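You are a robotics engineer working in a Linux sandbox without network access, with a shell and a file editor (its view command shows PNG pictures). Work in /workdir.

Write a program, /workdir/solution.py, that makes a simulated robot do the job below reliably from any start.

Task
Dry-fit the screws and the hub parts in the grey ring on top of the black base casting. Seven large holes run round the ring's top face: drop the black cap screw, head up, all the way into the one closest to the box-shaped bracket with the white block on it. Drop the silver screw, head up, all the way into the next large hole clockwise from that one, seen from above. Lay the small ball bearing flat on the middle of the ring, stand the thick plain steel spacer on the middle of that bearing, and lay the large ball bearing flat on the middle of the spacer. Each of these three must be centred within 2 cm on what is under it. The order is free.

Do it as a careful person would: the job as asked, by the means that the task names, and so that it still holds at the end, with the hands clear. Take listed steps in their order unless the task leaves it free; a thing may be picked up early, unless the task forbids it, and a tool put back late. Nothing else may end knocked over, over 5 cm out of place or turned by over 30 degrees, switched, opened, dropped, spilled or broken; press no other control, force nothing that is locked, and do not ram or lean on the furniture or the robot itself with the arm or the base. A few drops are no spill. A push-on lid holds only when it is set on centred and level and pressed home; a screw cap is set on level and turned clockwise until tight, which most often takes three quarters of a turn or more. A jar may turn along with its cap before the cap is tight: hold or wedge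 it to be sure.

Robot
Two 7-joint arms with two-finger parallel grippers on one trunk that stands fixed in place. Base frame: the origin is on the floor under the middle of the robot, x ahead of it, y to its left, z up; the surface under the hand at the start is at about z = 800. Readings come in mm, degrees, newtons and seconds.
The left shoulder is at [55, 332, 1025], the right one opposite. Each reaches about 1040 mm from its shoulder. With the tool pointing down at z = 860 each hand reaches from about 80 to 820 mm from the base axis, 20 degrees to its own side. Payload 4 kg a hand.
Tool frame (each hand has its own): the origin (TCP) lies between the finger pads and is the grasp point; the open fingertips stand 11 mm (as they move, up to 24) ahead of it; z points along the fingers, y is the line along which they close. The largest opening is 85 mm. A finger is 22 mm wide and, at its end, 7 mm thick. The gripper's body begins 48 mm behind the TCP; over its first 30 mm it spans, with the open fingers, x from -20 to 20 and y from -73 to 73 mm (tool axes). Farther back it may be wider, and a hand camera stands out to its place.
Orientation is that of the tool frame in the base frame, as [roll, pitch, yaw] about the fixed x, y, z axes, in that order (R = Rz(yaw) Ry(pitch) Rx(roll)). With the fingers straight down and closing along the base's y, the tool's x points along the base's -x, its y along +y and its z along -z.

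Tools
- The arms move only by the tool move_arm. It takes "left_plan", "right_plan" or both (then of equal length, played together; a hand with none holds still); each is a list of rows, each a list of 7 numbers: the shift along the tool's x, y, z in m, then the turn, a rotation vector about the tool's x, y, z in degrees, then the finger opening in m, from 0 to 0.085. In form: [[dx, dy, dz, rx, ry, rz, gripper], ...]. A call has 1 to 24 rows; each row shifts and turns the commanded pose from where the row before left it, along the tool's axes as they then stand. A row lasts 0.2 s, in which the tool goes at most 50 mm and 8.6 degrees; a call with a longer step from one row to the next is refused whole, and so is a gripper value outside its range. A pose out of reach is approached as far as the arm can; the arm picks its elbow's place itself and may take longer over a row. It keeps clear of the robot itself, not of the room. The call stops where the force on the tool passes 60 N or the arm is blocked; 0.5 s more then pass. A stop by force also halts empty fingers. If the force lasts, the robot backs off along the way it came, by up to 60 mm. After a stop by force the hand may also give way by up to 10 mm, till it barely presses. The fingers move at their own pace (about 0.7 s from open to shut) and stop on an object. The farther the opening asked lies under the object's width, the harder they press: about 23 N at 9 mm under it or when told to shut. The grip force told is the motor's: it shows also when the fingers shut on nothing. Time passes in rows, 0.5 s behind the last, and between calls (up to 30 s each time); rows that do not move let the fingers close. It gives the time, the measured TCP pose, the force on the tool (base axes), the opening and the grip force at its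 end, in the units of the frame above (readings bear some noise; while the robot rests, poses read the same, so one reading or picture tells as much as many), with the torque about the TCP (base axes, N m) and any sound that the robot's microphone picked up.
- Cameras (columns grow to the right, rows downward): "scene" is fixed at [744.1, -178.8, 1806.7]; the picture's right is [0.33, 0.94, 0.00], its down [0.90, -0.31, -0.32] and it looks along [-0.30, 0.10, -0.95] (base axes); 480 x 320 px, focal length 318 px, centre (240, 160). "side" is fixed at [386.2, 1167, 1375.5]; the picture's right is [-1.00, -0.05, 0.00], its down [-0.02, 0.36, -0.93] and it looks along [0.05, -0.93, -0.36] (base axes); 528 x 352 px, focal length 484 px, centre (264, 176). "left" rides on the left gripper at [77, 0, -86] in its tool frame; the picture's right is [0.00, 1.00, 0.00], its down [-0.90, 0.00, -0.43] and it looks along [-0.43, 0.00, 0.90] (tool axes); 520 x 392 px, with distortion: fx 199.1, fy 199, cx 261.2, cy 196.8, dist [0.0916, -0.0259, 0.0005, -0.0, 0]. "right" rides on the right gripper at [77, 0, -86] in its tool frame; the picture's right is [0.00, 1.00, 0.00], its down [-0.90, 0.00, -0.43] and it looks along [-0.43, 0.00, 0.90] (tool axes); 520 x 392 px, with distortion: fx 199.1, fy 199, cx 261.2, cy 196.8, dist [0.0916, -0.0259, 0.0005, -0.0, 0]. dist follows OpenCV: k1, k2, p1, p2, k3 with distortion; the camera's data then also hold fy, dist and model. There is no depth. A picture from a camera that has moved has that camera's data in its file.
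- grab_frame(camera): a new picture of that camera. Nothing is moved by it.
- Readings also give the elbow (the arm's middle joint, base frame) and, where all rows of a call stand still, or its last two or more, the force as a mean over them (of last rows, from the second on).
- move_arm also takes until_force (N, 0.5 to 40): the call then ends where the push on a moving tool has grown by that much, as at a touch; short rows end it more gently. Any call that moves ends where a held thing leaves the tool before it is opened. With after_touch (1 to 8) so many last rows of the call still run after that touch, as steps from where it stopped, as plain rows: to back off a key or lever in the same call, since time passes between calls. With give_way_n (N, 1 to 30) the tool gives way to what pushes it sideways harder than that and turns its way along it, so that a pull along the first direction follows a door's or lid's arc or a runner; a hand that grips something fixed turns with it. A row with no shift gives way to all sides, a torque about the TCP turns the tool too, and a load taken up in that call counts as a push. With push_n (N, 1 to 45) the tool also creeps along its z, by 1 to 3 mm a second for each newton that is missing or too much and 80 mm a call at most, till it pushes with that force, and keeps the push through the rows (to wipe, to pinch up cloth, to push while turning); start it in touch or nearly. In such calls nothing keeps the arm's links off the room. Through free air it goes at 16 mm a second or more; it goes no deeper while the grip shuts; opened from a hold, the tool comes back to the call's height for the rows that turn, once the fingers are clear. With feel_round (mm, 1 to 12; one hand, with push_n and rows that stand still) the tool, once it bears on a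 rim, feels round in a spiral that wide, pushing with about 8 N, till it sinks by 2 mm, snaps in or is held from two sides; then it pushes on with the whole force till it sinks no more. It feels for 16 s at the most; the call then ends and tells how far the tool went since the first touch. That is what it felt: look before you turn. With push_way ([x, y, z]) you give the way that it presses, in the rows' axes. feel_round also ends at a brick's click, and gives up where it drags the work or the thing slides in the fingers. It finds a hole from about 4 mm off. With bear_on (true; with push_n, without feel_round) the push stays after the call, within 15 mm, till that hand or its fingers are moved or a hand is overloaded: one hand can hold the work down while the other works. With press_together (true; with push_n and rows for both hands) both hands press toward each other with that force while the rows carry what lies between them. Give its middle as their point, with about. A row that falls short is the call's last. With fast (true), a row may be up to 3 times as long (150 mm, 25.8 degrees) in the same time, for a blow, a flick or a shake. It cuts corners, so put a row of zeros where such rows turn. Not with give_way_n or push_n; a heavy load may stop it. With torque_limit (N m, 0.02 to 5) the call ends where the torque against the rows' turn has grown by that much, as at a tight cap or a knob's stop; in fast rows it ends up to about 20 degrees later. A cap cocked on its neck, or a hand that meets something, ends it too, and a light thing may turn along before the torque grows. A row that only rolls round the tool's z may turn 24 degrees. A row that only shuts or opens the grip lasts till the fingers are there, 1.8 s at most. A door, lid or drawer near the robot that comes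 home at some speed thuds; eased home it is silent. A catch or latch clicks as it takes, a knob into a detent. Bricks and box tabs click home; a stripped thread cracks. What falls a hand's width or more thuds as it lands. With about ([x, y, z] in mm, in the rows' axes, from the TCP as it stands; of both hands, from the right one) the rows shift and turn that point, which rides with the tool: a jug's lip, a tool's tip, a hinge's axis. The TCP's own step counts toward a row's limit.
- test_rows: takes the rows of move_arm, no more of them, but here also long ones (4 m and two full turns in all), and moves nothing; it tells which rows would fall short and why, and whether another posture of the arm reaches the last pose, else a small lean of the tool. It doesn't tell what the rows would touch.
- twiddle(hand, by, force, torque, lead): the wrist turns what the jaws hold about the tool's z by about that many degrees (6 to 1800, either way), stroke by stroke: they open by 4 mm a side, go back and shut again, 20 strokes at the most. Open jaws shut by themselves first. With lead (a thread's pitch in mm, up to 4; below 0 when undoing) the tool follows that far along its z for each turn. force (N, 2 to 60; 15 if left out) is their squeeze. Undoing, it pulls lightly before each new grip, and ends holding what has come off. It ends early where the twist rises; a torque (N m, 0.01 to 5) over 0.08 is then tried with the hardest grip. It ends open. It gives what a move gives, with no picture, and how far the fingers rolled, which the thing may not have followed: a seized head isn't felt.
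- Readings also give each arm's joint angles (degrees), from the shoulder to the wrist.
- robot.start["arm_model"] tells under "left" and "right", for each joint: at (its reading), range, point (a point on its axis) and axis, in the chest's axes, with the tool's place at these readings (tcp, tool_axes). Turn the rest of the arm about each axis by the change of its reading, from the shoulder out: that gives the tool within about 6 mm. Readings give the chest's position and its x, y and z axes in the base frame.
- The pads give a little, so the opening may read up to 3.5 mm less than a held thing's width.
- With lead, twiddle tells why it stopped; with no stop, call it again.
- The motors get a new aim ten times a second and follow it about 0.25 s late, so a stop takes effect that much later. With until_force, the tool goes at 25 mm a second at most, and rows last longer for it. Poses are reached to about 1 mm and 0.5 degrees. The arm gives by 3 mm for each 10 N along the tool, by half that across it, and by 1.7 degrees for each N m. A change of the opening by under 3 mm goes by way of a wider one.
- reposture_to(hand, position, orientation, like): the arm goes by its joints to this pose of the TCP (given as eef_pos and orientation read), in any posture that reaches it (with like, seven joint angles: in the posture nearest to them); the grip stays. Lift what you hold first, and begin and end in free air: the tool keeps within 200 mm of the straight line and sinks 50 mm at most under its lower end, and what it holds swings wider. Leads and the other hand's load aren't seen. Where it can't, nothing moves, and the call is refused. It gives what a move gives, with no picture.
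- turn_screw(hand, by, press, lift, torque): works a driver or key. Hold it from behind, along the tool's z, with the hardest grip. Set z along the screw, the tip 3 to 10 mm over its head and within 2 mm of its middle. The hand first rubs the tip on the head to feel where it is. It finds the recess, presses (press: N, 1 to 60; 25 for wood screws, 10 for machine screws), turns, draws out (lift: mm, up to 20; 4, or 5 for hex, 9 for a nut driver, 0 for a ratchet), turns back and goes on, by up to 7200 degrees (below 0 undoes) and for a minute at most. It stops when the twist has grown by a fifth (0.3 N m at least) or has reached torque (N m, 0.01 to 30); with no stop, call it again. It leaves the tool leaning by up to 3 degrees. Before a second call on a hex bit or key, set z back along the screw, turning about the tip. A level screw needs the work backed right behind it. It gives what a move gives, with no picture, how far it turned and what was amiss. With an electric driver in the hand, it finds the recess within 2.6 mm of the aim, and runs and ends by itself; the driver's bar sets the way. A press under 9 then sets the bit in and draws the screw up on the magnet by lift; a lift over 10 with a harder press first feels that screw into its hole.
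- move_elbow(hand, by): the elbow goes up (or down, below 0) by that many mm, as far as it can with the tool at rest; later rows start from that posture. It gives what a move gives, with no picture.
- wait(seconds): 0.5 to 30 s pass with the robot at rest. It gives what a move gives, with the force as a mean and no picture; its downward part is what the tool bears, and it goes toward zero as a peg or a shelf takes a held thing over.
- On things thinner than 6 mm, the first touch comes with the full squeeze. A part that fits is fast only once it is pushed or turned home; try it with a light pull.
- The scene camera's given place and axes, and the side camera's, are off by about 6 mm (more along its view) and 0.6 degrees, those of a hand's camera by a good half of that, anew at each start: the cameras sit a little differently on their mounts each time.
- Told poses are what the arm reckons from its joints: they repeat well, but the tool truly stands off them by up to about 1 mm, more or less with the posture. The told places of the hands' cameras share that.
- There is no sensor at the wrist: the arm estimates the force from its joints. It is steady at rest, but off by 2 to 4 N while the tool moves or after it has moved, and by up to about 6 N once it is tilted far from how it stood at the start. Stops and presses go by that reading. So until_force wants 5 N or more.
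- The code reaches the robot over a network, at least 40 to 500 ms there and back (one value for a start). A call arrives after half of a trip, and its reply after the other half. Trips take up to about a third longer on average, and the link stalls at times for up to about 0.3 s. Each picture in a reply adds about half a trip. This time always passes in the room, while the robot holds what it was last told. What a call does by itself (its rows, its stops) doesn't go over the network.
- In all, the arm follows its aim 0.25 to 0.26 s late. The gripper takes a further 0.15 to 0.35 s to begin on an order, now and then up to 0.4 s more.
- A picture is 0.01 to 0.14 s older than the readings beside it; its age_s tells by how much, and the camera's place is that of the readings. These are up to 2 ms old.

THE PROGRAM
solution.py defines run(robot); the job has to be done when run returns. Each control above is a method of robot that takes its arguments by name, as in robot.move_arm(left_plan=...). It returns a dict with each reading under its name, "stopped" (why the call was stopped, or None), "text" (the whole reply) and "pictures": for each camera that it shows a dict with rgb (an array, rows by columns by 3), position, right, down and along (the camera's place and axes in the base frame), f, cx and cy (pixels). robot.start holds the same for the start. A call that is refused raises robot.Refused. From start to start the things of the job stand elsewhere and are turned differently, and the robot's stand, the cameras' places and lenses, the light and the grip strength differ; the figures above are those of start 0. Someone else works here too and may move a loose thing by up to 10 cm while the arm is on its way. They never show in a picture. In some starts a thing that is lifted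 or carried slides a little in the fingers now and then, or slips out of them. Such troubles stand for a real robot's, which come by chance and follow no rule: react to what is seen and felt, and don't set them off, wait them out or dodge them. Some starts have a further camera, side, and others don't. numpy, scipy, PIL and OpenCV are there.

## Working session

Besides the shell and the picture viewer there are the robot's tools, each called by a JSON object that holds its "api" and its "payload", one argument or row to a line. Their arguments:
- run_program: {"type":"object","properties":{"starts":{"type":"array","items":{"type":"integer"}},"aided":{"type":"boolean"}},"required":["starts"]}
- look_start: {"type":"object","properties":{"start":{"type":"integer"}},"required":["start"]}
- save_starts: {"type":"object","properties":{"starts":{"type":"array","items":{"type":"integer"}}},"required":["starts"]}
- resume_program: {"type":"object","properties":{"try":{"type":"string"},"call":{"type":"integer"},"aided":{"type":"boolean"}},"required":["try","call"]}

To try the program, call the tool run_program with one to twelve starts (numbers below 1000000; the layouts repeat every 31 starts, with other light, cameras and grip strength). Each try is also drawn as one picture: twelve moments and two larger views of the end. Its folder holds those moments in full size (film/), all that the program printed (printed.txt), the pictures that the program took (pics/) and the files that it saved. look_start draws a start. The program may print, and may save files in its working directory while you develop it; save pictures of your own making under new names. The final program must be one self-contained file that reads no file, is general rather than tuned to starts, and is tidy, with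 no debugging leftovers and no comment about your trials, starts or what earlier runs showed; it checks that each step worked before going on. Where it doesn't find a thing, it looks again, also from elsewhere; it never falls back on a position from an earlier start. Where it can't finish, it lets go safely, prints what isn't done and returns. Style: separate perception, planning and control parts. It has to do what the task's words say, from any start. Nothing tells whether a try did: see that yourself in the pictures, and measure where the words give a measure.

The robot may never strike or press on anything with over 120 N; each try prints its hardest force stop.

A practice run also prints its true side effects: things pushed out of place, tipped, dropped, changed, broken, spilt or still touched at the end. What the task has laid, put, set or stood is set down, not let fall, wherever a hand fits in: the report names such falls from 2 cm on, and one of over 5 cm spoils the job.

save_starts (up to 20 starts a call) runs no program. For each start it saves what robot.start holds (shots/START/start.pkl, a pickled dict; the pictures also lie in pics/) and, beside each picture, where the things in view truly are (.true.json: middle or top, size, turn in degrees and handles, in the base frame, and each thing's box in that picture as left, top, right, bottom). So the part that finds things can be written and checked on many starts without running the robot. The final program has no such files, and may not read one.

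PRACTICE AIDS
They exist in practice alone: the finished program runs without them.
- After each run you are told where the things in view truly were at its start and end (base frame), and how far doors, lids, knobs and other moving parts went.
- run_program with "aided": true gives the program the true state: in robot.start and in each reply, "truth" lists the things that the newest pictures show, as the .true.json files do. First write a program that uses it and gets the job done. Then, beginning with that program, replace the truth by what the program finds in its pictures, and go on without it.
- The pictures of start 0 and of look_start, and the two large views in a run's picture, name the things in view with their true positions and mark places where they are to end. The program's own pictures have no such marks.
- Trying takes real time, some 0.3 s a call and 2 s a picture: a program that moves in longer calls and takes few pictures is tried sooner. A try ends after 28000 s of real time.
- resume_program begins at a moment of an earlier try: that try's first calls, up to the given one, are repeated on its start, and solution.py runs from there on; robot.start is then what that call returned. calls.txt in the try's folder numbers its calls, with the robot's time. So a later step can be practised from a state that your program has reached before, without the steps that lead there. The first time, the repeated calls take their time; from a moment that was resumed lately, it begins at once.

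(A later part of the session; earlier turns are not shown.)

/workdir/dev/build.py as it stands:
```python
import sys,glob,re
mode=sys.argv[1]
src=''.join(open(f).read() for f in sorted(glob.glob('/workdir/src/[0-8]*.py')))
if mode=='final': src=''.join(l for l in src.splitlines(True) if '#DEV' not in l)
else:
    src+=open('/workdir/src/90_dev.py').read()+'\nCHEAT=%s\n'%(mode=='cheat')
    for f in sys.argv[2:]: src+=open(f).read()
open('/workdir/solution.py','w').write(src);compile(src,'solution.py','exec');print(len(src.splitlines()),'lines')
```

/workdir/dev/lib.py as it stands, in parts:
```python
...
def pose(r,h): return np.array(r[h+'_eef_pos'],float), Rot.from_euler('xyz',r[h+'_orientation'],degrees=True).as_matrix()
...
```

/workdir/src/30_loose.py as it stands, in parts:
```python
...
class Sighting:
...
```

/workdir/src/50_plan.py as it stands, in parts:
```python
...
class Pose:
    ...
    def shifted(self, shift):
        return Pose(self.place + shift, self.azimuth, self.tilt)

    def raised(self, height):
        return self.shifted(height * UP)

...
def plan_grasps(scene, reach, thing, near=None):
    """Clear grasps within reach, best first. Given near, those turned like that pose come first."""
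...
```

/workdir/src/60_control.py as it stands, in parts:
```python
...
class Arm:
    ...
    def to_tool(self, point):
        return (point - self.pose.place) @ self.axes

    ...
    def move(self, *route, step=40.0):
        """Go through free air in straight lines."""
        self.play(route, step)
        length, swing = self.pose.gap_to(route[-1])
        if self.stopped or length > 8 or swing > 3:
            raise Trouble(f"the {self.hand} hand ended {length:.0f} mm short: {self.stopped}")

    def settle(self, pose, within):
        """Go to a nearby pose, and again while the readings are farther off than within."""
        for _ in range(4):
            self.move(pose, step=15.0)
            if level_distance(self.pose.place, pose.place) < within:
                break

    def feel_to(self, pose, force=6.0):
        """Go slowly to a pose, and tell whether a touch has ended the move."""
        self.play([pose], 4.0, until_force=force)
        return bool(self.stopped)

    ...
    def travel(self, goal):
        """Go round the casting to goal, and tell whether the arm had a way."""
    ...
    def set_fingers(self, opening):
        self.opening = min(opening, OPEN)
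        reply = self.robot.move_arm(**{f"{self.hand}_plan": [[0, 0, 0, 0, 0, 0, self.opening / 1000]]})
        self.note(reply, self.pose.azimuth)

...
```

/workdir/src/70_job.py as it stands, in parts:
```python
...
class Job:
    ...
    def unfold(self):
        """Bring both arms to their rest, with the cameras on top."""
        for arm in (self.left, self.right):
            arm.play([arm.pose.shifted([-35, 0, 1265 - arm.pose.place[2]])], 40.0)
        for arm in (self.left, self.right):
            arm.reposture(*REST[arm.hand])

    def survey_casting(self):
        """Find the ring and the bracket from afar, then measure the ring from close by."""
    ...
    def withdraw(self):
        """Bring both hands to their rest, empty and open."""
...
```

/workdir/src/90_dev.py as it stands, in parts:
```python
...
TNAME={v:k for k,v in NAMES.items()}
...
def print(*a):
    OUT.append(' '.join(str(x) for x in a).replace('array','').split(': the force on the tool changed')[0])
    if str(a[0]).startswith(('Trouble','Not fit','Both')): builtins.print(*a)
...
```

{"api": "resume_program", "payload": {
  "try": "011_start2",
  "call": 139,
  "aided": true
}}

```text
start 2: the program ran to its end; ended at 308 s after 12 calls; force stops 0; side effects: spacer tipped; picture: runs/012_start2/film.png
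truly, at the start (base frame, mm): cap screw middle [498.0, 51.0, 806.0], turned -90.0 degrees; front ring hole top [600.0, -200.0, 1108.0], turned -90.0 degrees; zinc screw middle [532.0, 150.0, 805.0], turned -90.0 degrees; front left ring hole top [635.0, -139.0, 1108.0], turned -90.0 degrees; small ball bearing middle [335.0, -14.0, 807.0], turned 126.0 degrees; gear ring face top [670.0, -200.0, 1134.0], turned -90.0 degrees; large steel spacer middle [239.0, -8.0, 817.0], turned 180.0 degrees; large ball bearing middle [268.0, 140.0, 809.0], turned -21.0 degrees; route card middle [540.0, 320.0, 801.0], turned -86.0 degrees; base casting middle [667.0, -200.0, 967.0], turned -90.0 degrees; oil bottle cap middle [720.0, 190.0, 1003.0], turned -90.0 degrees; pin tray middle [493.0, 550.0, 812.0], turned -90.0 degrees; pre-inked stamp middle [700.0, 350.0, 834.0], turned -90.0 degrees; oil bottle middle [720.0, 190.0, 904.0], turned -90.0 degrees
truly, at the end (base frame, mm): cap screw middle [600.0, -200.0, 1131.0], turned -13.0 degrees; front ring hole top [600.0, -200.0, 1108.0], turned -90.0 degrees; zinc screw middle [635.0, -139.0, 1127.0], turned -7.0 degrees; front left ring hole top [635.0, -139.0, 1108.0], turned -90.0 degrees; small ball bearing middle [669.0, -200.0, 1131.0], turned 148.0 degrees; gear ring face top [670.0, -200.0, 1134.0], turned -90.0 degrees; large steel spacer middle [437.0, -146.0, 828.0], turned -97.0 degrees; large ball bearing middle [268.0, 140.0, 809.0], turned -21.0 degrees; base casting middle [667.0, -200.0, 967.0], turned -90.0 degrees; oil bottle cap middle [720.0, 190.0, 1003.0], turned -90.0 degrees
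23.3
t 294.8 [241.2 -19.4 861.3] w 52.8 g 23.8 [(array([-2.8,  0.3, 18.4]), 0)] 
t 295.9 [240.6 -18.6 888.7] w 52.8 g 23.5 [(array([-3.3, -0.5, 18.6]), 0)] 
t 296.9 [240.7 -19.8 915.4] w 52.8 g 24.5 [(array([-2.3,  0.3, 18.8]), 0)] 
t 297.9 [241.1 -19.  942.1] w 52.8 g 23.8 [(array([-3.5,  0.2, 18.9]), 0)] 
t 299.1 [265.9 -31.  972.9] w 52.8 g 23.8 [(array([-3.3,  0.4, 18.8]), 0)] 
t 300.3 [ 290.9  -44.1 1002.4] w 52.8 g 23.1 [(array([-3.2,  0.2, 18.3]), 0)] 
t 301.6 [ 315.8  -56.5 1032.9] w 52.8 g 23.3 [(array([-3.4,  0. , 18.8]), 0)] 
t 302.8 [ 340.1  -68.8 1062.3] w 52.8 g 24.4 [(array([-2.7,  0.6, 18.4]), 0)] 
t 304.0 [ 365.4  -81.1 1093.3] w 52.8 g 24.0 [(array([-3.1,  1. , 18.2]), 0)] 
t 305.3 [ 390.6  -93.4 1123.7] w 52.4 g 22.4 [(array([-3.9,  0.8, 19.4]), 1)] 
t 306.6 [ 415.9 -105.7 1154.3] w 42.8 g 0.0 [(array([-144.3,   -1.5,  278.4]), 32)] 
t 307.6 [ 415.4 -105.2 1153.8] w 0.0 g 19.1 [(array([-180.6,   40.7,  272. ]), 95)] stopped in row 1 (right hand): the held thing left the tool;
```

```bash
cd /workdir; cat > /tmp/exp.py <<'E'

import dataclasses
def work(self):
    self.unfold(); self.survey_casting(); self.withdraw()
    arm=self.right; res=[]
    def tr(n): return {t['name']:t for t in arm.reply['truth']}.get(n)
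    for part,low in [(SPACER,11),(SPACER,2),(SMALL_BEARING,3),(SMALL_BEARING,1),(LARGE_BEARING,1.5)]*6:
        n=TNAME[part]; t=tr(n)
        if t is None or 5<t['tilt']<175: print('skip',t); continue
        p=dataclasses.replace(part,grip_low=low)
        self.scene.loose={q:Sighting(np.append(tr(TNAME[q])['centre'][:2],800.),1) for q in STACK if q is not part and tr(TNAME[q])}
        self.scene.loose[p]=Sighting(np.append(t['centre'][:2],800.),1)
        for g in plan_grasps(self.scene,arm.reach,p):
            if arm.travel(g.pose.raised(80)): break
        else: print('no way'); self.withdraw(); continue
        arm.opening=g.opening; arm.settle(g.pose.raised(30),1.2); arm.feel_to(g.pose,8); arm.set_fingers(0); arm.grasp=g
        t0=arm.reply['time']; r0=arm.to_tool(np.array(tr(n)['centre'])); line=['w%.1f'%arm.width]
        try:
            for d in [(0,0,30),(0,0,60),(0,30,60),(0,-30,60),(0,30,60),(0,-30,60),(0,30,60),(0,-30,60),(0,0,40),(0,0,10)]:
                arm.move(g.pose.shifted(d),step=20)
                line.append('%.0f/%d'%(np.linalg.norm(arm.to_tool(np.array(tr(n)['centre']))-r0),tr(n)['tilt']))
            arm.feel_to(g.pose.raised(-3))
        except Trouble as e: line.append('LOST %.1f'%(arm.reply['time']-t0))
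        arm.grasp=None; arm.set_fingers(OPEN); arm.move(arm.pose.raised(900-arm.pose.place[2]))
        print('RES',part.name,low,*line)
Job.work=work
E
python dev/build.py cheat /tmp/exp.py
```

```text
1359 lines
```

{"api": "run_program", "payload": {
  "starts": [2,8],
  "aided": true
}}

```text
start 2: the program ran to its end; ended at 836 s after 522 calls; force stops 0; side effects: none; picture: runs/013_start2/film.png
truly, at the start (base frame, mm): cap screw middle [498.0, 51.0, 806.0], turned -90.0 degrees; front ring hole top [600.0, -200.0, 1108.0], turned -90.0 degrees; zinc screw middle [532.0, 150.0, 805.0], turned -90.0 degrees; front left ring hole top [635.0, -139.0, 1108.0], turned -90.0 degrees; small ball bearing middle [335.0, -14.0, 807.0], turned 126.0 degrees; gear ring face top [670.0, -200.0, 1134.0], turned -90.0 degrees; large steel spacer middle [239.0, -8.0, 817.0], turned 180.0 degrees; large ball bearing middle [268.0, 140.0, 809.0], turned -21.0 degrees; route card middle [540.0, 320.0, 801.0], turned -86.0 degrees; base casting middle [667.0, -200.0, 967.0], turned -90.0 degrees; oil bottle cap middle [720.0, 190.0, 1003.0], turned -90.0 degrees; pin tray middle [493.0, 550.0, 812.0], turned -90.0 degrees; pre-inked stamp middle [700.0, 350.0, 834.0], turned -90.0 degrees; oil bottle middle [720.0, 190.0, 904.0], turned -90.0 degrees
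truly, at the end (base frame, mm): cap screw middle [498.0, 51.0, 806.0], turned -90.0 degrees; front ring hole top [600.0, -200.0, 1108.0], turned -90.0 degrees; zinc screw middle [532.0, 150.0, 805.0], turned -90.0 degrees; front left ring hole top [635.0, -139.0, 1108.0], turned -90.0 degrees; small ball bearing middle [293.0, -129.0, 807.0], turned 131.0 degrees; gear ring face top [670.0, -200.0, 1134.0], turned -90.0 degrees; large steel spacer middle [244.0, -2.0, 817.0], turned -173.0 degrees; large ball bearing middle [274.0, 143.0, 809.0], turned -14.0 degrees; base casting middle [667.0, -200.0, 967.0], turned -90.0 degrees
Not fitted: silver screw, black cap screw, small bearing, spacer, large bearing

start 8: the program ran to its end; ended at 778 s after 525 calls; force stops 0; side effects: none; picture: runs/013_start8/film.png
truly, at the start (base frame, mm): cap screw middle [498.0, 101.0, 806.0], turned -90.0 degrees; front ring hole top [600.0, -150.0, 1108.0], turned -90.0 degrees; zinc screw middle [532.0, 200.0, 805.0], turned -90.0 degrees; front left ring hole top [635.0, -89.0, 1108.0], turned -90.0 degrees; small ball bearing middle [375.0, -113.0, 807.0], turned -44.0 degrees; gear ring face top [670.0, -150.0, 1134.0], turned -90.0 degrees; large steel spacer middle [331.0, 258.0, 817.0], turned 17.0 degrees; large ball bearing middle [363.0, 384.0, 809.0], turned -160.0 degrees; route card middle [540.0, 370.0, 801.0], turned -86.0 degrees; oil bottle cap middle [720.0, 240.0, 1003.0], turned -90.0 degrees; base casting middle [667.0, -150.0, 967.0], turned -90.0 degrees; pin tray middle [493.0, 600.0, 812.0], turned -90.0 degrees; oil bottle middle [720.0, 240.0, 904.0], turned -90.0 degrees; pre-inked stamp middle [700.0, 400.0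, 834.0], turned -90.0 degrees
truly, at the end (base frame, mm): cap screw middle [498.0, 101.0, 806.0], turned -90.0 degrees; front ring hole top [600.0, -150.0, 1108.0], turned -90.0 degrees; zinc screw middle [532.0, 200.0, 805.0], turned -90.0 degrees; front left ring hole top [635.0, -89.0, 1108.0], turned -90.0 degrees; small ball bearing middle [370.0, -116.0, 807.0], turned -36.0 degrees; gear ring face top [670.0, -150.0, 1134.0], turned -90.0 degrees; large steel spacer middle [270.0, 282.0, 817.0], turned -54.0 degrees; large ball bearing middle [366.0, 387.0, 809.0], turned -161.0 degrees; base casting middle [667.0, -150.0, 967.0], turned -90.0 degrees
Not fitted: silver screw, black cap screw, small bearing, spacer, large bearing
```

```bash
cd /workdir; for s in 2 8; do grep -E '^(RES|skip|no way|Trouble)' runs/013_start$s/dev.txt | cut -c1-150; echo; done
```

```text
RES spacer 11 w53.6 1/0 1/0 1/0 1/0 1/0 1/0 0/0 1/0 1/0 1/0
RES spacer 2 w57.6 1/1 0/0 1/1 1/0 1/0 1/0 1/0 1/0 0/0 1/0
RES small bearing 3 w0.0 LOST 1.2
RES small bearing 1 w50.8 1/0 LOST 3.4
RES large bearing 1.5 w79.6 1/0 1/0 0/0 1/1 1/1 2/1 1/1 2/1 2/1 2/1
RES spacer 11 w53.6 1/0 1/0 1/0 1/0 1/0 1/0 1/0 1/0 1/0 0/0
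RES spacer 2 w58.0 2/1 1/0 1/1 2/0 2/0 2/1 2/1 2/0 2/0 2/0
RES small bearing 3 w50.0 29/0 LOST 2.4
RES small bearing 1 w49.6 1/0 1/0 1/0 1/1 1/0 1/1 1/0 1/0 1/0 0/0
RES large bearing 1.5 w79.2 0/0 1/0 1/0 1/0 0/1 0/0 0/0 1/0 1/0 0/0
RES spacer 11 w53.6 0/0 1/0 0/0 0/0 0/0 1/0 1/0 0/0 1/0 0/0
RES spacer 2 w57.6 1/0 1/1 1/0 1/0 1/0 1/0 1/0 3/4 2/4 2/3
RES small bearing 3 w49.6 1/0 1/0 1/0 7/3 7/3 62/0 LOST 9.6
RES small bearing 1 w50.8 1/0 1/0 1/0 1/0 1/0 1/0 1/0 1/0 1/0 1/0
RES large bearing 1.5 w79.2 0/0 1/0 1/0 1/0 1/0 1/0 1/0 1/0 0/0 0/0
RES spacer 11 w53.2 1/0 0/0 1/1 1/0 1/0 1/0 2/1 2/1 2/0 1/1
RES spacer 2 w56.8 1/0 1/1 0/0 0/0 1/1 1/0 1/0 1/1 0/0 1/1
RES small bearing 3 w50.8 1/1 1/1 1/0 0/0 1/0 0/0 1/0 1/0 1/1 0/0
RES small bearing 1 w50.4 1/0 1/1 1/0 1/0 0/0 1/0 1/0 1/0 1/0 1/0
RES large bearing 1.5 w79.2 29/0 LOST 2.4
RES spacer 11 w52.4 1/0 1/0 0/0 0/0 1/1 1/0 1/0 0/1 0/0 1/0
RES spacer 2 w56.8 1/0 1/1 1/0 0/0 0/0 1/0 1/0 1/0 1/0 1/0
RES small bearing 3 w50.4 1/1 1/1 1/0 1/0 1/1 1/0 1/1 1/1 1/1 1/1
RES small bearing 1 w49.6 1/0 1/0 1/1 1/0 1/0 1/0 1/0 1/0 1/0 1/0
RES large bearing 1.5 w79.2 1/0 0/0 0/0 0/0 1/0 1/0 0/0 0/0 1/0 0/0
RES spacer 11 w53.6 1/0 1/0 1/0 1/0 1/1 1/0 1/1 1/0 1/1 1/1
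RES spacer 2 w57.2 1/1 1/1 1/1 1/1 1/1 1/1 1/1 1/1 1/1 1/1
RES small bearing 3 w49.6 1/0 1/0 1/0 1/1 0/0 0/0 1/0 1/0 1/0 1/1
RES small bearing 1 w49.6 1/0 1/0 1/1 1/0 1/0 1/0 1/0 2/0 1/1 1/0
RES large bearing 1.5 w79.2 1/0 1/0 1/0 1/0 1/0 1/0 1/0 2/0 1/0 2/1

RES spacer 11 w0.0 LOST 1.0
RES spacer 2 w57.2 1/0 1/0 1/0 1/0 1/0 0/1 1/0 1/0 1/0 1/0
RES small bearing 3 w52.0 1/0 1/0 1/0 0/0 1/0 1/0 0/0 1/0 1/1 1/0
RES small bearing 1 w52.0 1/1 0/0 1/0 1/0 1/0 1/0 1/1 1/0 43/0 LOST 12.8
RES large bearing 1.5 w79.2 1/0 0/0 1/0 1/0 1/0 0/0 1/0 0/0 0/0 1/1
RES spacer 11 w53.6 0/0 1/1 1/1 0/0 1/0 0/0 1/0 1/0 1/0 1/1
RES spacer 2 w57.2 1/0 1/0 1/0 1/0 1/0 0/0 1/0 0/0 1/0 1/1
RES small bearing 3 w51.2 1/0 0/1 1/1 1/0 1/0 1/1 1/0 1/0 1/0 0/0
RES small bearing 1 w51.2 1/0 1/0 0/0 0/0 0/0 0/0 1/0 1/0 1/0 0/0
RES large bearing 1.5 w79.2 1/0 0/0 1/0 1/0 1/0 0/0 1/0 1/0 1/0 0/0
RES spacer 11 w53.6 0/0 1/0 0/0 0/0 0/0 1/0 1/0 0/0 0/0 0/0
RES spacer 2 w57.2 31/0 LOST 2.2
RES small bearing 3 w51.2 1/1 1/0 1/0 1/1 1/0 1/0 0/1 1/0 1/1 1/0
RES small bearing 1 w51.2 1/1 1/0 0/0 1/0 1/0 1/0 0/0 1/0 1/1 1/0
RES large bearing 1.5 w79.2 0/0 1/0 0/0 1/0 1/0 1/0 0/0 1/0 1/0 1/0
RES spacer 11 w53.2 1/0 1/0 1/0 1/0 1/0 1/0 1/0 1/0 1/0 1/0
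RES spacer 2 w56.8 1/0 1/0 65/1 LOST 4.3
RES small bearing 3 w51.2 1/1 0/0 1/0 LOST 5.3
RES small bearing 1 w52.0 1/0 1/0 1/0 1/0 1/0 1/0 1/0 1/0 0/0 1/0
RES large bearing 1.5 w79.2 1/0 1/0 1/1 0/0 0/0 1/0 0/0 1/0 1/0 1/0
RES spacer 11 w52.8 1/0 0/0 1/0 1/0 0/0 1/0 1/0 0/1 0/0 1/0
RES spacer 2 w57.2 1/0 1/0 1/0 1/0 0/0 1/0 1/0 1/0 1/0 1/0
RES small bearing 3 w52.0 1/0 1/1 1/0 1/0 1/1 1/0 1/0 1/0 1/0 1/0
RES small bearing 1 w50.4 2/1 1/1 1/1 2/1 1/1 1/0 2/1 2/1 2/0 1/1
RES large bearing 1.5 w79.2 1/0 1/0 1/0 0/0 1/1 1/0 1/0 1/0 1/0 1/0
RES spacer 11 w52.8 1/0 1/1 0/1 1/1 1/1 1/0 0/1 1/1 0/1 1/1
RES spacer 2 w57.2 1/0 1/0 0/0 1/0 1/0 0/0 1/0 0/0 1/0 1/0
RES small bearing 3 w51.6 1/0 1/0 1/0 1/0 1/0 0/0 1/0 1/0 1/0 1/0
RES small bearing 1 w49.7 1/0 1/1 1/0 0/0 0/1 1/1 1/0 1/1 1/1 1/0
RES large bearing 1.5 w79.6 0/0 1/0 1/0 1/0 0/0 1/0 1/0 1/0 1/0 0/0
```

```bash
cd /workdir && ls && wc -l src/*.py && cat src/00_head.py src/05_shapes.py src/10_view.py
```

```text
dev
pics
runs
shots
solution.py
src
start0
   46 src/00_head.py
   84 src/05_shapes.py
  127 src/10_view.py
  119 src/20_ring.py
  153 src/30_loose.py
   67 src/40_upright.py
  245 src/50_plan.py
  144 src/60_control.py
  282 src/70_job.py
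   64 src/90_dev.py
 1331 total
"""Dry-fit two screws and a bearing-spacer-bearing stack on the ring of the base casting.

The right hand fetches and sets every thing; the left hand lends its camera while a screw is
lined up with its hole. Lengths are in mm and angles in degrees, in the base frame unless said
otherwise. The file has four parts: perception, planning, control and the job itself.
"""
import copy
import functools
import itertools
from dataclasses import dataclass

import cv2
import numpy as np
from scipy import ndimage, optimize
from scipy.spatial.transform import Rotation

UP = np.array([0.0, 0.0, 1.0])


def turn(axis, angle):
    return Rotation.from_euler(axis, angle, degrees=True).as_matrix()


def heading(azimuth):
    """The level unit vector(s) at that azimuth."""
    a = np.radians(azimuth)
    return np.stack([np.cos(a), np.sin(a), np.zeros_like(a)], -1)


def azimuth_of(vector):
    return float(np.degrees(np.arctan2(vector[1], vector[0])))


def nearest_turn(angle, middle):
    """The same angle, within half a turn of middle."""
    return middle + (angle - middle + 180) % 360 - 180


def angle_between(axes, other):
    return float(np.degrees(Rotation.from_matrix(axes.T @ other).magnitude()))


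def level_distance(a, b):
    return float(np.hypot(a[0] - b[0], a[1] - b[1]))


# ------------------------------------------------------------------------------------------------
# Shapes of the hand and of the things
# ------------------------------------------------------------------------------------------------

OPEN = 85.0
FINGER_WIDTH = 22.0
PAD_LENGTH = 39.5
PAD_SIDE_Y = np.array([1.6, 6.9])  # the light side of a pad, outward from its gripping face
CAMERA_PLACE = np.array([77.0, 0.0, -86.0])
CAMERA_AXES = turn("z", 90) @ turn("x", -25.5)

BENCH_Z = 800.0
BENCH_LOW, BENCH_HIGH = np.array([170.0, -460.0]), np.array([720.0, 600.0])  # as far as it is searched
RING_HEIGHT = 334.0
HUB_DEPTH = 10.0
HOLE_DEPTH = 26.0
# Holes in the ring's face as x, y, radius about its middle: the seven large ones come first.
RING_HOLES = np.array([
    [-70.0, 0.0, 5.5], [-35.0, 61.0, 5.5], [41.0, 57.0, 5.5], [71.0, 2.0, 6.5], [65.5, -27.0, 6.5],
    [29.5, -64.0, 5.5], [-35.0, -61.0, 5.5], [-52.0, 15.0, 3.4], [-30.0, 45.0, 3.4],
    [5.5, 54.0, 3.4], [39.0, 38.0, 3.4], [54.0, 4.0, 3.4], [44.0, -32.0, 3.4], [13.0, -53.0, 3.4],
    [-23.5, -49.0, 3.4], [-49.5, -22.5, 3.4]])
LARGE_HOLES = 7
# The casting, from the middle of the ring's face, with its bracket toward -x: the top of the white
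# block, round solids as radius and top, and boxes as middle (x, y), half size (x, y) and top.
WHITE_BLOCK = np.array([-152.0, 16.0, -99.0])
CASTING_ROUNDS = ((92, 0), (115, -20), (145, -260))
CASTING_BOXES = ((-152, 16, 17, 30, -99), (-140, 16, 35, 120, -129), (0, 0, 197, 200, -309))


@dataclass(frozen=True)
class HubPart:
    name: str
    width: float    # where it is gripped
    radius: float   # at its widest
    height: float
    grip_low: float  # of the fingers' lowest corner above its foot
    edges: tuple    # circles on its top: radius, and 1 if lighter outside, -1 inside, 0 either
    plain: tuple    # radii at which its top shows no circle
    sure: float     # the score from which a sighting counts


@dataclass(frozen=True)
class Screw:
    name: str
    width: float    # of the head
    head: float     # the head's length
    shank: float    # the shank's width
    length: float   # over all
    black: bool
    sure: float     # the score from which a sighting counts

    @property
    def radius(self):
        return self.length / 2

    @property
    def height(self):
        return self.width

    @property
    def stem(self):
        """From the middle of the head to the tip."""
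        return self.length - self.head / 2

    @property
    def droop(self):
        """The slope from head to tip as it lies on a bench."""
        return float(np.degrees((self.width - self.shank) / 2 / (self.length - self.head)))


CAP_SCREW = Screw("black cap screw", 16.0, 10.0, 10.0, 45.0, True, 0.55)
SILVER_SCREW = Screw("silver screw", 12.5, 8.0, 8.0, 38.0, False, 0.2)
SMALL_BEARING = HubPart("small bearing", 51.0, 26.0, 15.0, 3.0, ((16.8, -1), (22.0, 1)), (), 0.75)
SPACER = HubPart("spacer", 53.0, 29.0, 34.0, 11.0, ((10.5, 0), (26.7, 0)), (17.0, 20.5), 0.45)
LARGE_BEARING = HubPart("large bearing", 78.5, 40.0, 18.0, 3.0, ((26.4, -1), (34.2, 1)), (), 0.75)
STACK = (SMALL_BEARING, SPACER, LARGE_BEARING)


def finger_reach(opening):
    """How far the fingertips stand ahead of the TCP: they swing forward as they shut."""
    return float(np.sqrt(57.15 ** 2 - (opening / 2 - 5.5) ** 2)) - 32.6


# ------------------------------------------------------------------------------------------------
# Perception
# ------------------------------------------------------------------------------------------------

class View:
    """A picture with the pose and lens of its camera."""

    def __init__(self, picture):
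        self.rgb = np.asarray(picture["rgb"], np.float32)
        self.grey = self.rgb.mean(axis=2)
        self.log = np.log(self.grey + 15)
        self.clear = np.ones_like(self.grey)
        self.place = np.array(picture["position"], float)
        axes = np.array([picture["right"], picture["down"], picture["along"]], float).T
        self.axes = Rotation.from_matrix(axes).as_matrix()
        self.focal = np.array([picture["f"], picture.get("fy", picture["f"])], float)
        self.centre = np.array([picture["cx"], picture["cy"]], float)
        self.distortion = np.array(picture.get("dist", np.zeros(5)), float)

    def posed(self, place, axes):
        """The same picture, taken to be from another camera pose."""
        view = copy.copy(self)
        view.place, view.axes = place, axes
        return view

    def project(self, points):
        """Pixels of points; those behind or far beside the camera land outside the picture."""
        local = (np.asarray(points, float) - self.place) @ self.axes
        depth = np.maximum(local[..., 2], 1e-3)
        x, y = np.clip(local[..., 0] / depth, -9, 9), np.clip(local[..., 1] / depth, -9, 9)
        k1, k2, p1, p2, k3 = self.distortion
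        r2 = np.minimum(x * x + y * y, 3.0)
        gain = 1 + r2 * (k1 + r2 * (k2 + r2 * k3))
        bent = [x * gain + 2 * p1 * x * y + p2 * (r2 + 2 * x * x),
                y * gain + 2 * p2 * x * y + p1 * (r2 + 2 * y * y)]
        return np.stack(bent, -1) * self.focal + self.centre

    def sample(self, layer, points):
        """Values of one of this view's layers (grey, log, clear, ...) at points in space."""
        pixels = self.project(points)
        return ndimage.map_coordinates(layer, [pixels[..., 1], pixels[..., 0]], order=1,
                                       mode="nearest")

    def sees(self, points):
        """Which points lie in the picture and not behind the fingers."""
        pixels = self.project(points)
        return ndimage.map_coordinates(self.clear, [pixels[..., 1], pixels[..., 0]], order=0) > 0.5

    def pixel_size(self, point):
        return max(float((point - self.place) @ self.axes[:, 2]), 50.0) / self.focal[0]


def level_grid(low, high, z, step):
    """Points of a level plane; rows run along x and columns along y."""
    x, y = np.meshgrid(np.arange(low[0], high[0], step), np.arange(low[1], high[1], step),
                       indexing="ij")
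    return np.stack([x, y, np.full(x.shape, z)], -1).astype(float)


def lattice(*values):
    """Every combination of the given values, one to a row."""
    return np.stack(np.meshgrid(*values, indexing="ij"), -1).reshape(-1, len(values)).astype(float)


def climb(score, start, steps, rounds=6):
    """Maximise score, a function of many rows of parameters, on ever finer lattices."""
    best, steps = np.array(start, float), np.array(steps, float)
    around = lattice(*[(0, -1, 1, -2, 2)] * len(best))
    for _ in range(rounds):
        rows = best + around * steps
        scores = score(rows)
        best, steps = rows[np.argmax(scores)], steps / 2
    return best, float(scores.max())


def peaks(score, spacing, count):
    """Indices of the highest local maxima of a map."""
    rows, columns = np.nonzero((score == ndimage.maximum_filter(score, spacing)) & (score > 0))
    order = np.argsort(-score[rows, columns])[:count]
    return list(zip(rows[order], columns[order]))


# The hand in its own camera

def pad_edges(opening):
    """Pairs of tool-frame points just inside and just outside the light side of both pads."""
    inner, outer = opening / 2 + PAD_SIDE_Y
    back = finger_reach(opening) - PAD_LENGTH
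    edges = [(inner, back + z, 1, 0) for z in np.linspace(3, 30, 12)]
    edges += [(outer, back + z, -1, 0) for z in np.linspace(3, 23, 8)]
    edges += [(y, back, 0, 1.5) for y in np.linspace(inner + 1, outer - 1, 6)]
    edges = np.array(edges + [(-y, z, -dy, dz) for y, z, dy, dz in edges])
    points = np.insert(edges[:, :2], 0, FINGER_WIDTH / 2, axis=1)
    inward = np.insert(edges[:, 2:], 0, 0, axis=1)
    return points, inward


def fit_camera_mount(view, opening, near=None):
    """The camera's place in the tool frame, from where it sees the pads; None if it doesn't."""
    points, inward = pad_edges(opening)
    view = view.posed(np.zeros(3), CAMERA_AXES)

    def contrast(places, gap):
        seen = points - places[:, None]
        step = view.sample(view.log, seen + gap * inward) - view.sample(view.log, seen - gap * inward)
        return np.tanh(step).mean(axis=1)

    if near is None:
        places = CAMERA_PLACE + lattice(*[np.arange(-10, 10.5)] * 3)
        near = places[np.argmax(contrast(places, 1.3))]
    place, score = climb(lambda places: contrast(places, 0.6), near, [0.5] * 3, rounds=5)
    return place if score > 0.25 else None


def mask_hand(view, mount, opening):
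    """Mark the pixels that the camera's own gripper covers."""
    own = view.posed(mount, CAMERA_AXES)
    half, tip = opening / 2, finger_reach(opening)
    finger = lattice((-12, 12), (half - 1, half + 14), (tip + 1, tip - 42))
    links = np.vstack([lattice((-19, 19), (half - 3, half + 32), (tip - 40, tip - 50)),
                       lattice((-19, 19), (8, 72), (-68,))])
    palm = lattice((-20, 20), (-36, 36), (-48, -70))
    for solid in (finger, links, finger * [1, -1, 1], links * [1, -1, 1], palm):
        outline = cv2.convexHull(own.project(solid).round().astype(np.int32))
        cv2.fillConvexPoly(view.clear, outline, 0)
```

```bash
cd /workdir && cat src/20_ring.py src/30_loose.py
```

```text
# The ring

@dataclass
class Ring:
    middle: np.ndarray
    yaw: float

    def to_base(self, points):
        return np.asarray(points, float) @ turn("z", self.yaw).T + self.middle

    def to_own(self, points):
        return (np.asarray(points, float) - self.middle) @ turn("z", self.yaw)

    @property
    def holes(self):
        return self.to_base(RING_HOLES * [1, 1, 0])


def search_ring(view):
    """Likely poses of the ring, best first: where its pattern of holes fits dark spots."""
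    step, pad = 2.0, 40
    grid = level_grid((380, -620), (1000, 320), BENCH_Z + RING_HEIGHT, step)
    top = cv2.GaussianBlur(view.sample(view.log, grid), (0, 0), 0.8)
    around = [np.roll(top, np.round(5 * way[:2]).astype(int), (0, 1))
              for way in heading(np.arange(0, 360, 45))]
    spots = np.tanh(4 * np.maximum(np.min(around, axis=0) - top, 0)) * view.sees(grid)
    spots = np.pad(cv2.GaussianBlur(spots, (0, 0), 1.0), pad)
    best, best_yaw = np.zeros_like(top), np.zeros_like(top)
    for yaw in range(-180, 180, 3):
        shifts = np.round(Ring(np.zeros(3), yaw).holes[:, :2] / step).astype(int) + pad
        score = sum(spots[i:i + top.shape[0], j:j + top.shape[1]] for i, j in shifts)
        best_yaw[score > best] = yaw
        best = np.maximum(best, score)
    return [Ring(grid[index], float(best_yaw[index])) for index in peaks(best, 9, 3)]


def fit_hole(view, guess, radius, reach):
    """The middle of a dark hole near guess, or None where its rim isn't seen nearly all round."""
    spokes = heading(np.arange(0, 360, 15))
    if not view.sees(guess + radius * spokes).all():
        return None
    stretch = np.linalg.norm(view.project(guess + spokes) - view.project(guess), axis=1)
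    gap = np.clip(1.0 / stretch, 0.7, 0.6 * radius)[:, None]
    layer = np.sqrt(view.grey)

    def rim(shifts, layer):
        middles = guess + np.insert(shifts, 2, 0, axis=1)[:, None]
        return (view.sample(layer, middles + (radius + gap) * spokes)
                - view.sample(layer, middles + (radius - gap) * spokes))

    shifts = lattice(*[np.arange(-reach, reach + 0.1, 0.75)] * 2)
    start = shifts[np.argmax(np.tanh(2 * rim(shifts, view.log)).mean(axis=1))]
    shift, _ = climb(lambda rows: rim(rows, layer).mean(axis=1), start, [0.4, 0.4], rounds=5)
    if np.percentile(rim(shift[None], view.log), 20) < 0.08:
        return None
    return guess + np.append(shift, 0)


def register(view, ring, reach=6.0, skip=()):
    """The view with its camera pose corrected so that it shows the holes where ring has them.

    None if too few holes agree. Holes whose numbers are in skip are left out.
    """
    told = view

    def posed(change):
        return told.posed(told.place + change[:3],
                          Rotation.from_rotvec(change[3:], degrees=True).as_matrix() @ told.axes)

    for span, tolerance in ((reach, 2.0), (2.25, 0.8)):
        pairs = [(hole, fit_hole(view, hole, radius, span))
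                 for number, (hole, radius) in enumerate(zip(ring.holes, RING_HOLES[:, 2]))
                 if number not in skip]
        pairs = [(hole, view.project(seen)) for hole, seen in pairs if seen is not None]
        if len(pairs) < 5:
            return None
        holes, pixels = map(np.array, zip(*pairs))

        def misfit(change):
            return np.append((posed(change).project(holes) - pixels).ravel() / 0.15,
                             change / [8, 8, 8, 0.4, 0.4, 0.4])

        view = posed(optimize.least_squares(misfit, np.zeros(6), loss="soft_l1").x)
        view.agreeing = int((np.linalg.norm(view.project(holes) - pixels, axis=1) < tolerance).sum())
        view.pairs = holes, pixels #DEV
        if view.agreeing < max(5, 0.6 * len(holes)):
            return None
    return view


def refine_ring(view, ring, reach=6.0, least=8):
    """The ring's pose as this view's camera sees it, or None unless least holes bear it out."""
    fitted = register(view, ring, reach)
    if fitted is None or fitted.agreeing < least:
        return None
    back = view.axes @ fitted.axes.T
    return Ring(view.place + back @ (ring.middle - fitted.place),
                azimuth_of(back @ heading(ring.yaw)))


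def find_bracket(view, ring):
    """The azimuth from the ring's middle to the white block on the bracket; None if it isn't seen."""
    whiteness = view.rgb.min(axis=2) / np.percentile(view.grey, 99.5)
    yaws = np.arange(-180.0, 180.0)

    def patch(x, y):
        own = WHITE_BLOCK + lattice(x + np.array([-4, 0, 4]), y + np.array([-3, 0, 3]), (0,))
        points = np.array([Ring(ring.middle, yaw).to_base(own) for yaw in yaws])
        return np.where(view.sees(points).all(axis=1), view.sample(whiteness, points).mean(axis=1), np.nan)

    ends = np.minimum(patch(0, -20.5), patch(0, 20.5))
    beside = np.mean([patch(0, 0), patch(0, -48), patch(0, 48), patch(26, -20), patch(26, 20)], axis=0)
    score = np.nan_to_num(ends - beside)
    find_bracket.score = score #DEV
    if score.max() < 0.3:
        return None
    return float(yaws[np.argmax(score)]) + azimuth_of(WHITE_BLOCK)


# Loose things

@dataclass
class Sighting:
    foot: np.ndarray      # under the thing's middle, on what it rests on
    score: float
    azimuth: float = 0.0  # of a screw: the way from its tip to its head


def slope_field(view, grid, step):
    """Unit directions of the brightness slope on a grid, as complex numbers; 0 where it's flat."""
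    top = cv2.GaussianBlur(view.sample(view.log, grid), (0, 0), 0.7)
    along_x, along_y = np.gradient(top, step)
    slope = along_x + 1j * along_y
    return slope / np.hypot(np.abs(slope), 0.025) * view.sees(grid)


def circle_votes(field, radius, order):
    """For each cell, the mean outward part of a field on the circle of that radius round it."""
    span = np.arange(-int(radius) - 3, int(radius) + 4)
    offset = span[:, None] + 1j * span
    weight = np.exp(-(np.abs(offset) - radius) ** 2 / 0.7)
    kernel = weight / weight.sum() * np.exp(1j * order * np.angle(offset))
    return sum(cv2.filter2D(part(field).astype(np.float32), -1, part(kernel).astype(np.float32),
                            borderType=cv2.BORDER_CONSTANT) for part in (np.real, np.imag))


def find_part(view, part, low, high, floor):
    """Sightings, best first, of a hub part lying flat at the height floor, from low to high."""
    z = floor + part.height
    step = 1.0
    grid = level_grid(low - part.radius, high + part.radius, z, step)
    field = slope_field(view, grid, step)
    seen = view.sees(grid).astype(complex)

    def votes(radius, sign):
        share = np.maximum(circle_votes(seen, radius / step, 0), 0.7)
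        if sign:
            return sign * circle_votes(field, radius / step, 1) / share
        return circle_votes(field ** 2, radius / step, 2) / share

    score = np.min([votes(*edge) for edge in part.edges], axis=0)
    for radius in part.plain:
        score -= 0.5 * np.maximum(votes(radius, 0), 0)
    return [Sighting(centre_part(view, part, grid[index]) - part.height * UP, float(score[index]))
            for index in peaks(score, 31, 3)]


def centre_part(view, part, top):
    """The middle of a part's top, to a fraction of a pixel."""
    spokes = heading(np.arange(0, 360, 6))
    gap = view.pixel_size(top)

    def sharpness(shifts):
        middles = top + np.insert(shifts, 2, 0, axis=1)[:, None]
        total = 0
        for radius, sign in part.edges:
            rise = np.tanh(view.sample(view.log, middles + (radius + gap) * spokes)
                           - view.sample(view.log, middles + (radius - gap) * spokes))
            total = total + (sign * rise if sign else np.abs(rise)) @ view.sees(top + radius * spokes)
        return total

    return top + np.append(climb(sharpness, [0, 0], [0.4, 0.4], rounds=3)[0], 0)


def screw_outline(screw, along, across):
    """Distance outside a screw's outline; along runs from its middle toward its head."""
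    across = np.abs(across)
    shank = np.maximum(np.abs(along) - screw.length / 2, across - screw.shank / 2)
    head = np.maximum(np.abs(along - (screw.length - screw.head) / 2) - screw.head / 2,
                      across - screw.width / 2)
    return np.minimum(shank, head)


def screw_layers(view, screw, grid, step):
    """Two maps on a grid: how much each cell looks like this screw, and how unlike bare bench."""
    top = view.sample(view.log, grid)
    size = 2 * int(18 / step) + 1
    ground = cv2.medianBlur(view.sample(view.grey, grid).astype(np.uint8), size)
    relief = top - np.log(ground.astype(np.float32) + 15)
    if screw.black:
        like = np.clip((-relief - 0.3) / 0.5, 0, 1)
        busy = np.clip((np.abs(relief) - 0.2) / 0.4, 0, 1)
    else:
        size = 2 * int(7 / step) + 1
        opened = cv2.morphologyEx(cv2.GaussianBlur(top, (0, 0), 1 / step), cv2.MORPH_OPEN,
                                  cv2.getStructuringElement(cv2.MORPH_ELLIPSE, (size, size)))
        like = np.clip((top - opened - 0.08) / 0.25, 0, 1)
        busy = np.maximum(like, np.clip((-relief - 0.3) / 0.4, 0, 1))
    colour = view.sample(np.log((view.rgb[..., 0] + 25) / (view.rgb[..., 2] + 25)), grid)
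    hidden = ~view.sees(grid)
    if not hidden.all():
        hidden |= np.abs(colour - np.median(colour[~hidden])) > 0.45
    return np.where(hidden, 0, like).astype(np.float32), np.where(hidden, 0.6, busy).astype(np.float32)


def find_screw(view, screw, low, high, floor):
    """Sightings, best first, of a screw lying at the height floor, from low to high."""
    step = 1.5
    grid = level_grid(low - 35, high + 35, floor + (screw.width + screw.shank) / 4, step)
    like, busy = screw_layers(view, screw, grid, step)
    span = np.arange(-24, 25) * step
    best, best_azimuth = np.zeros_like(like), np.zeros_like(like)
    for azimuth in range(0, 360, 12):
        own = (span[:, None] + 1j * span) * np.exp(-1j * np.radians(azimuth))
        outside = screw_outline(screw, own.real, own.imag)
        body, margin = np.float32(outside < -0.5), np.float32((outside > 3) & (outside < 11))
        score = (cv2.filter2D(like, -1, body / body.sum())
                 - 1.5 * cv2.filter2D(busy, -1, margin / margin.sum()))
        best_azimuth[score > best] = azimuth
        best = np.maximum(best, score)
    sightings = []
    for index in peaks(best, 25, 3):
        middle, azimuth = align_screw(view, screw, grid[index], best_azimuth[index])
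        sightings.append(Sighting(np.append(middle[:2], floor), float(best[index]), azimuth))
    return sightings


def align_screw(view, screw, middle, azimuth):
    """The middle of a lying screw and the way its head points, from a rough guess of its line."""
    step = 0.75
    grid = level_grid(middle - 48, middle + 48, middle[2], step)
    like, _ = screw_layers(view, screw, grid, step)
    own = lattice(np.arange(-23.5, 24), np.arange(-8.25, 8.5, 0.5))
    body = own[screw_outline(screw, *own.T) < 0] @ [1, 1j]

    def cover(rows):
        points = (rows[:, :1] + 1j * rows[:, 1:2] + body * np.exp(1j * np.radians(rows[:, 2:])))
        cells = [(points.real - grid[0, 0, 0]) / step, (points.imag - grid[0, 0, 1]) / step]
        return ndimage.map_coordinates(soft, cells, order=1).mean(axis=1)

    soft = cv2.GaussianBlur(like, (0, 0), 1.0 / step)
    fits = [climb(cover, [*middle[:2], way], [1.5, 1.5, 3], rounds=4) for way in (azimuth, azimuth + 180)]
    align_screw.margin = abs(fits[0][1] - fits[1][1]) #DEV
    (x, y, azimuth), _ = max(fits, key=lambda fit: fit[1])
    return np.array([x, y, middle[2]]), float(azimuth)


def find_things(view, things, low, high, floor, casting_distance):
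    """The best sighting of each of the things that lie free at the height floor, from low to high."""
    seen = {}
    for thing in sorted(things, key=lambda thing: -thing.width):
        finder = find_screw if isinstance(thing, Screw) else find_part
        for sighting in finder(view, thing, low, high, floor):
            sight_line = np.linspace(sighting.foot, view.place, 40)
            if (sighting.score > thing.sure and casting_distance(sight_line).min() > 3
                    and all(level_distance(sighting.foot, seen[other].foot) > (other.width + thing.width) / 2.5
                            for other in seen)):
                seen[thing] = sighting
                break
    return seen
```

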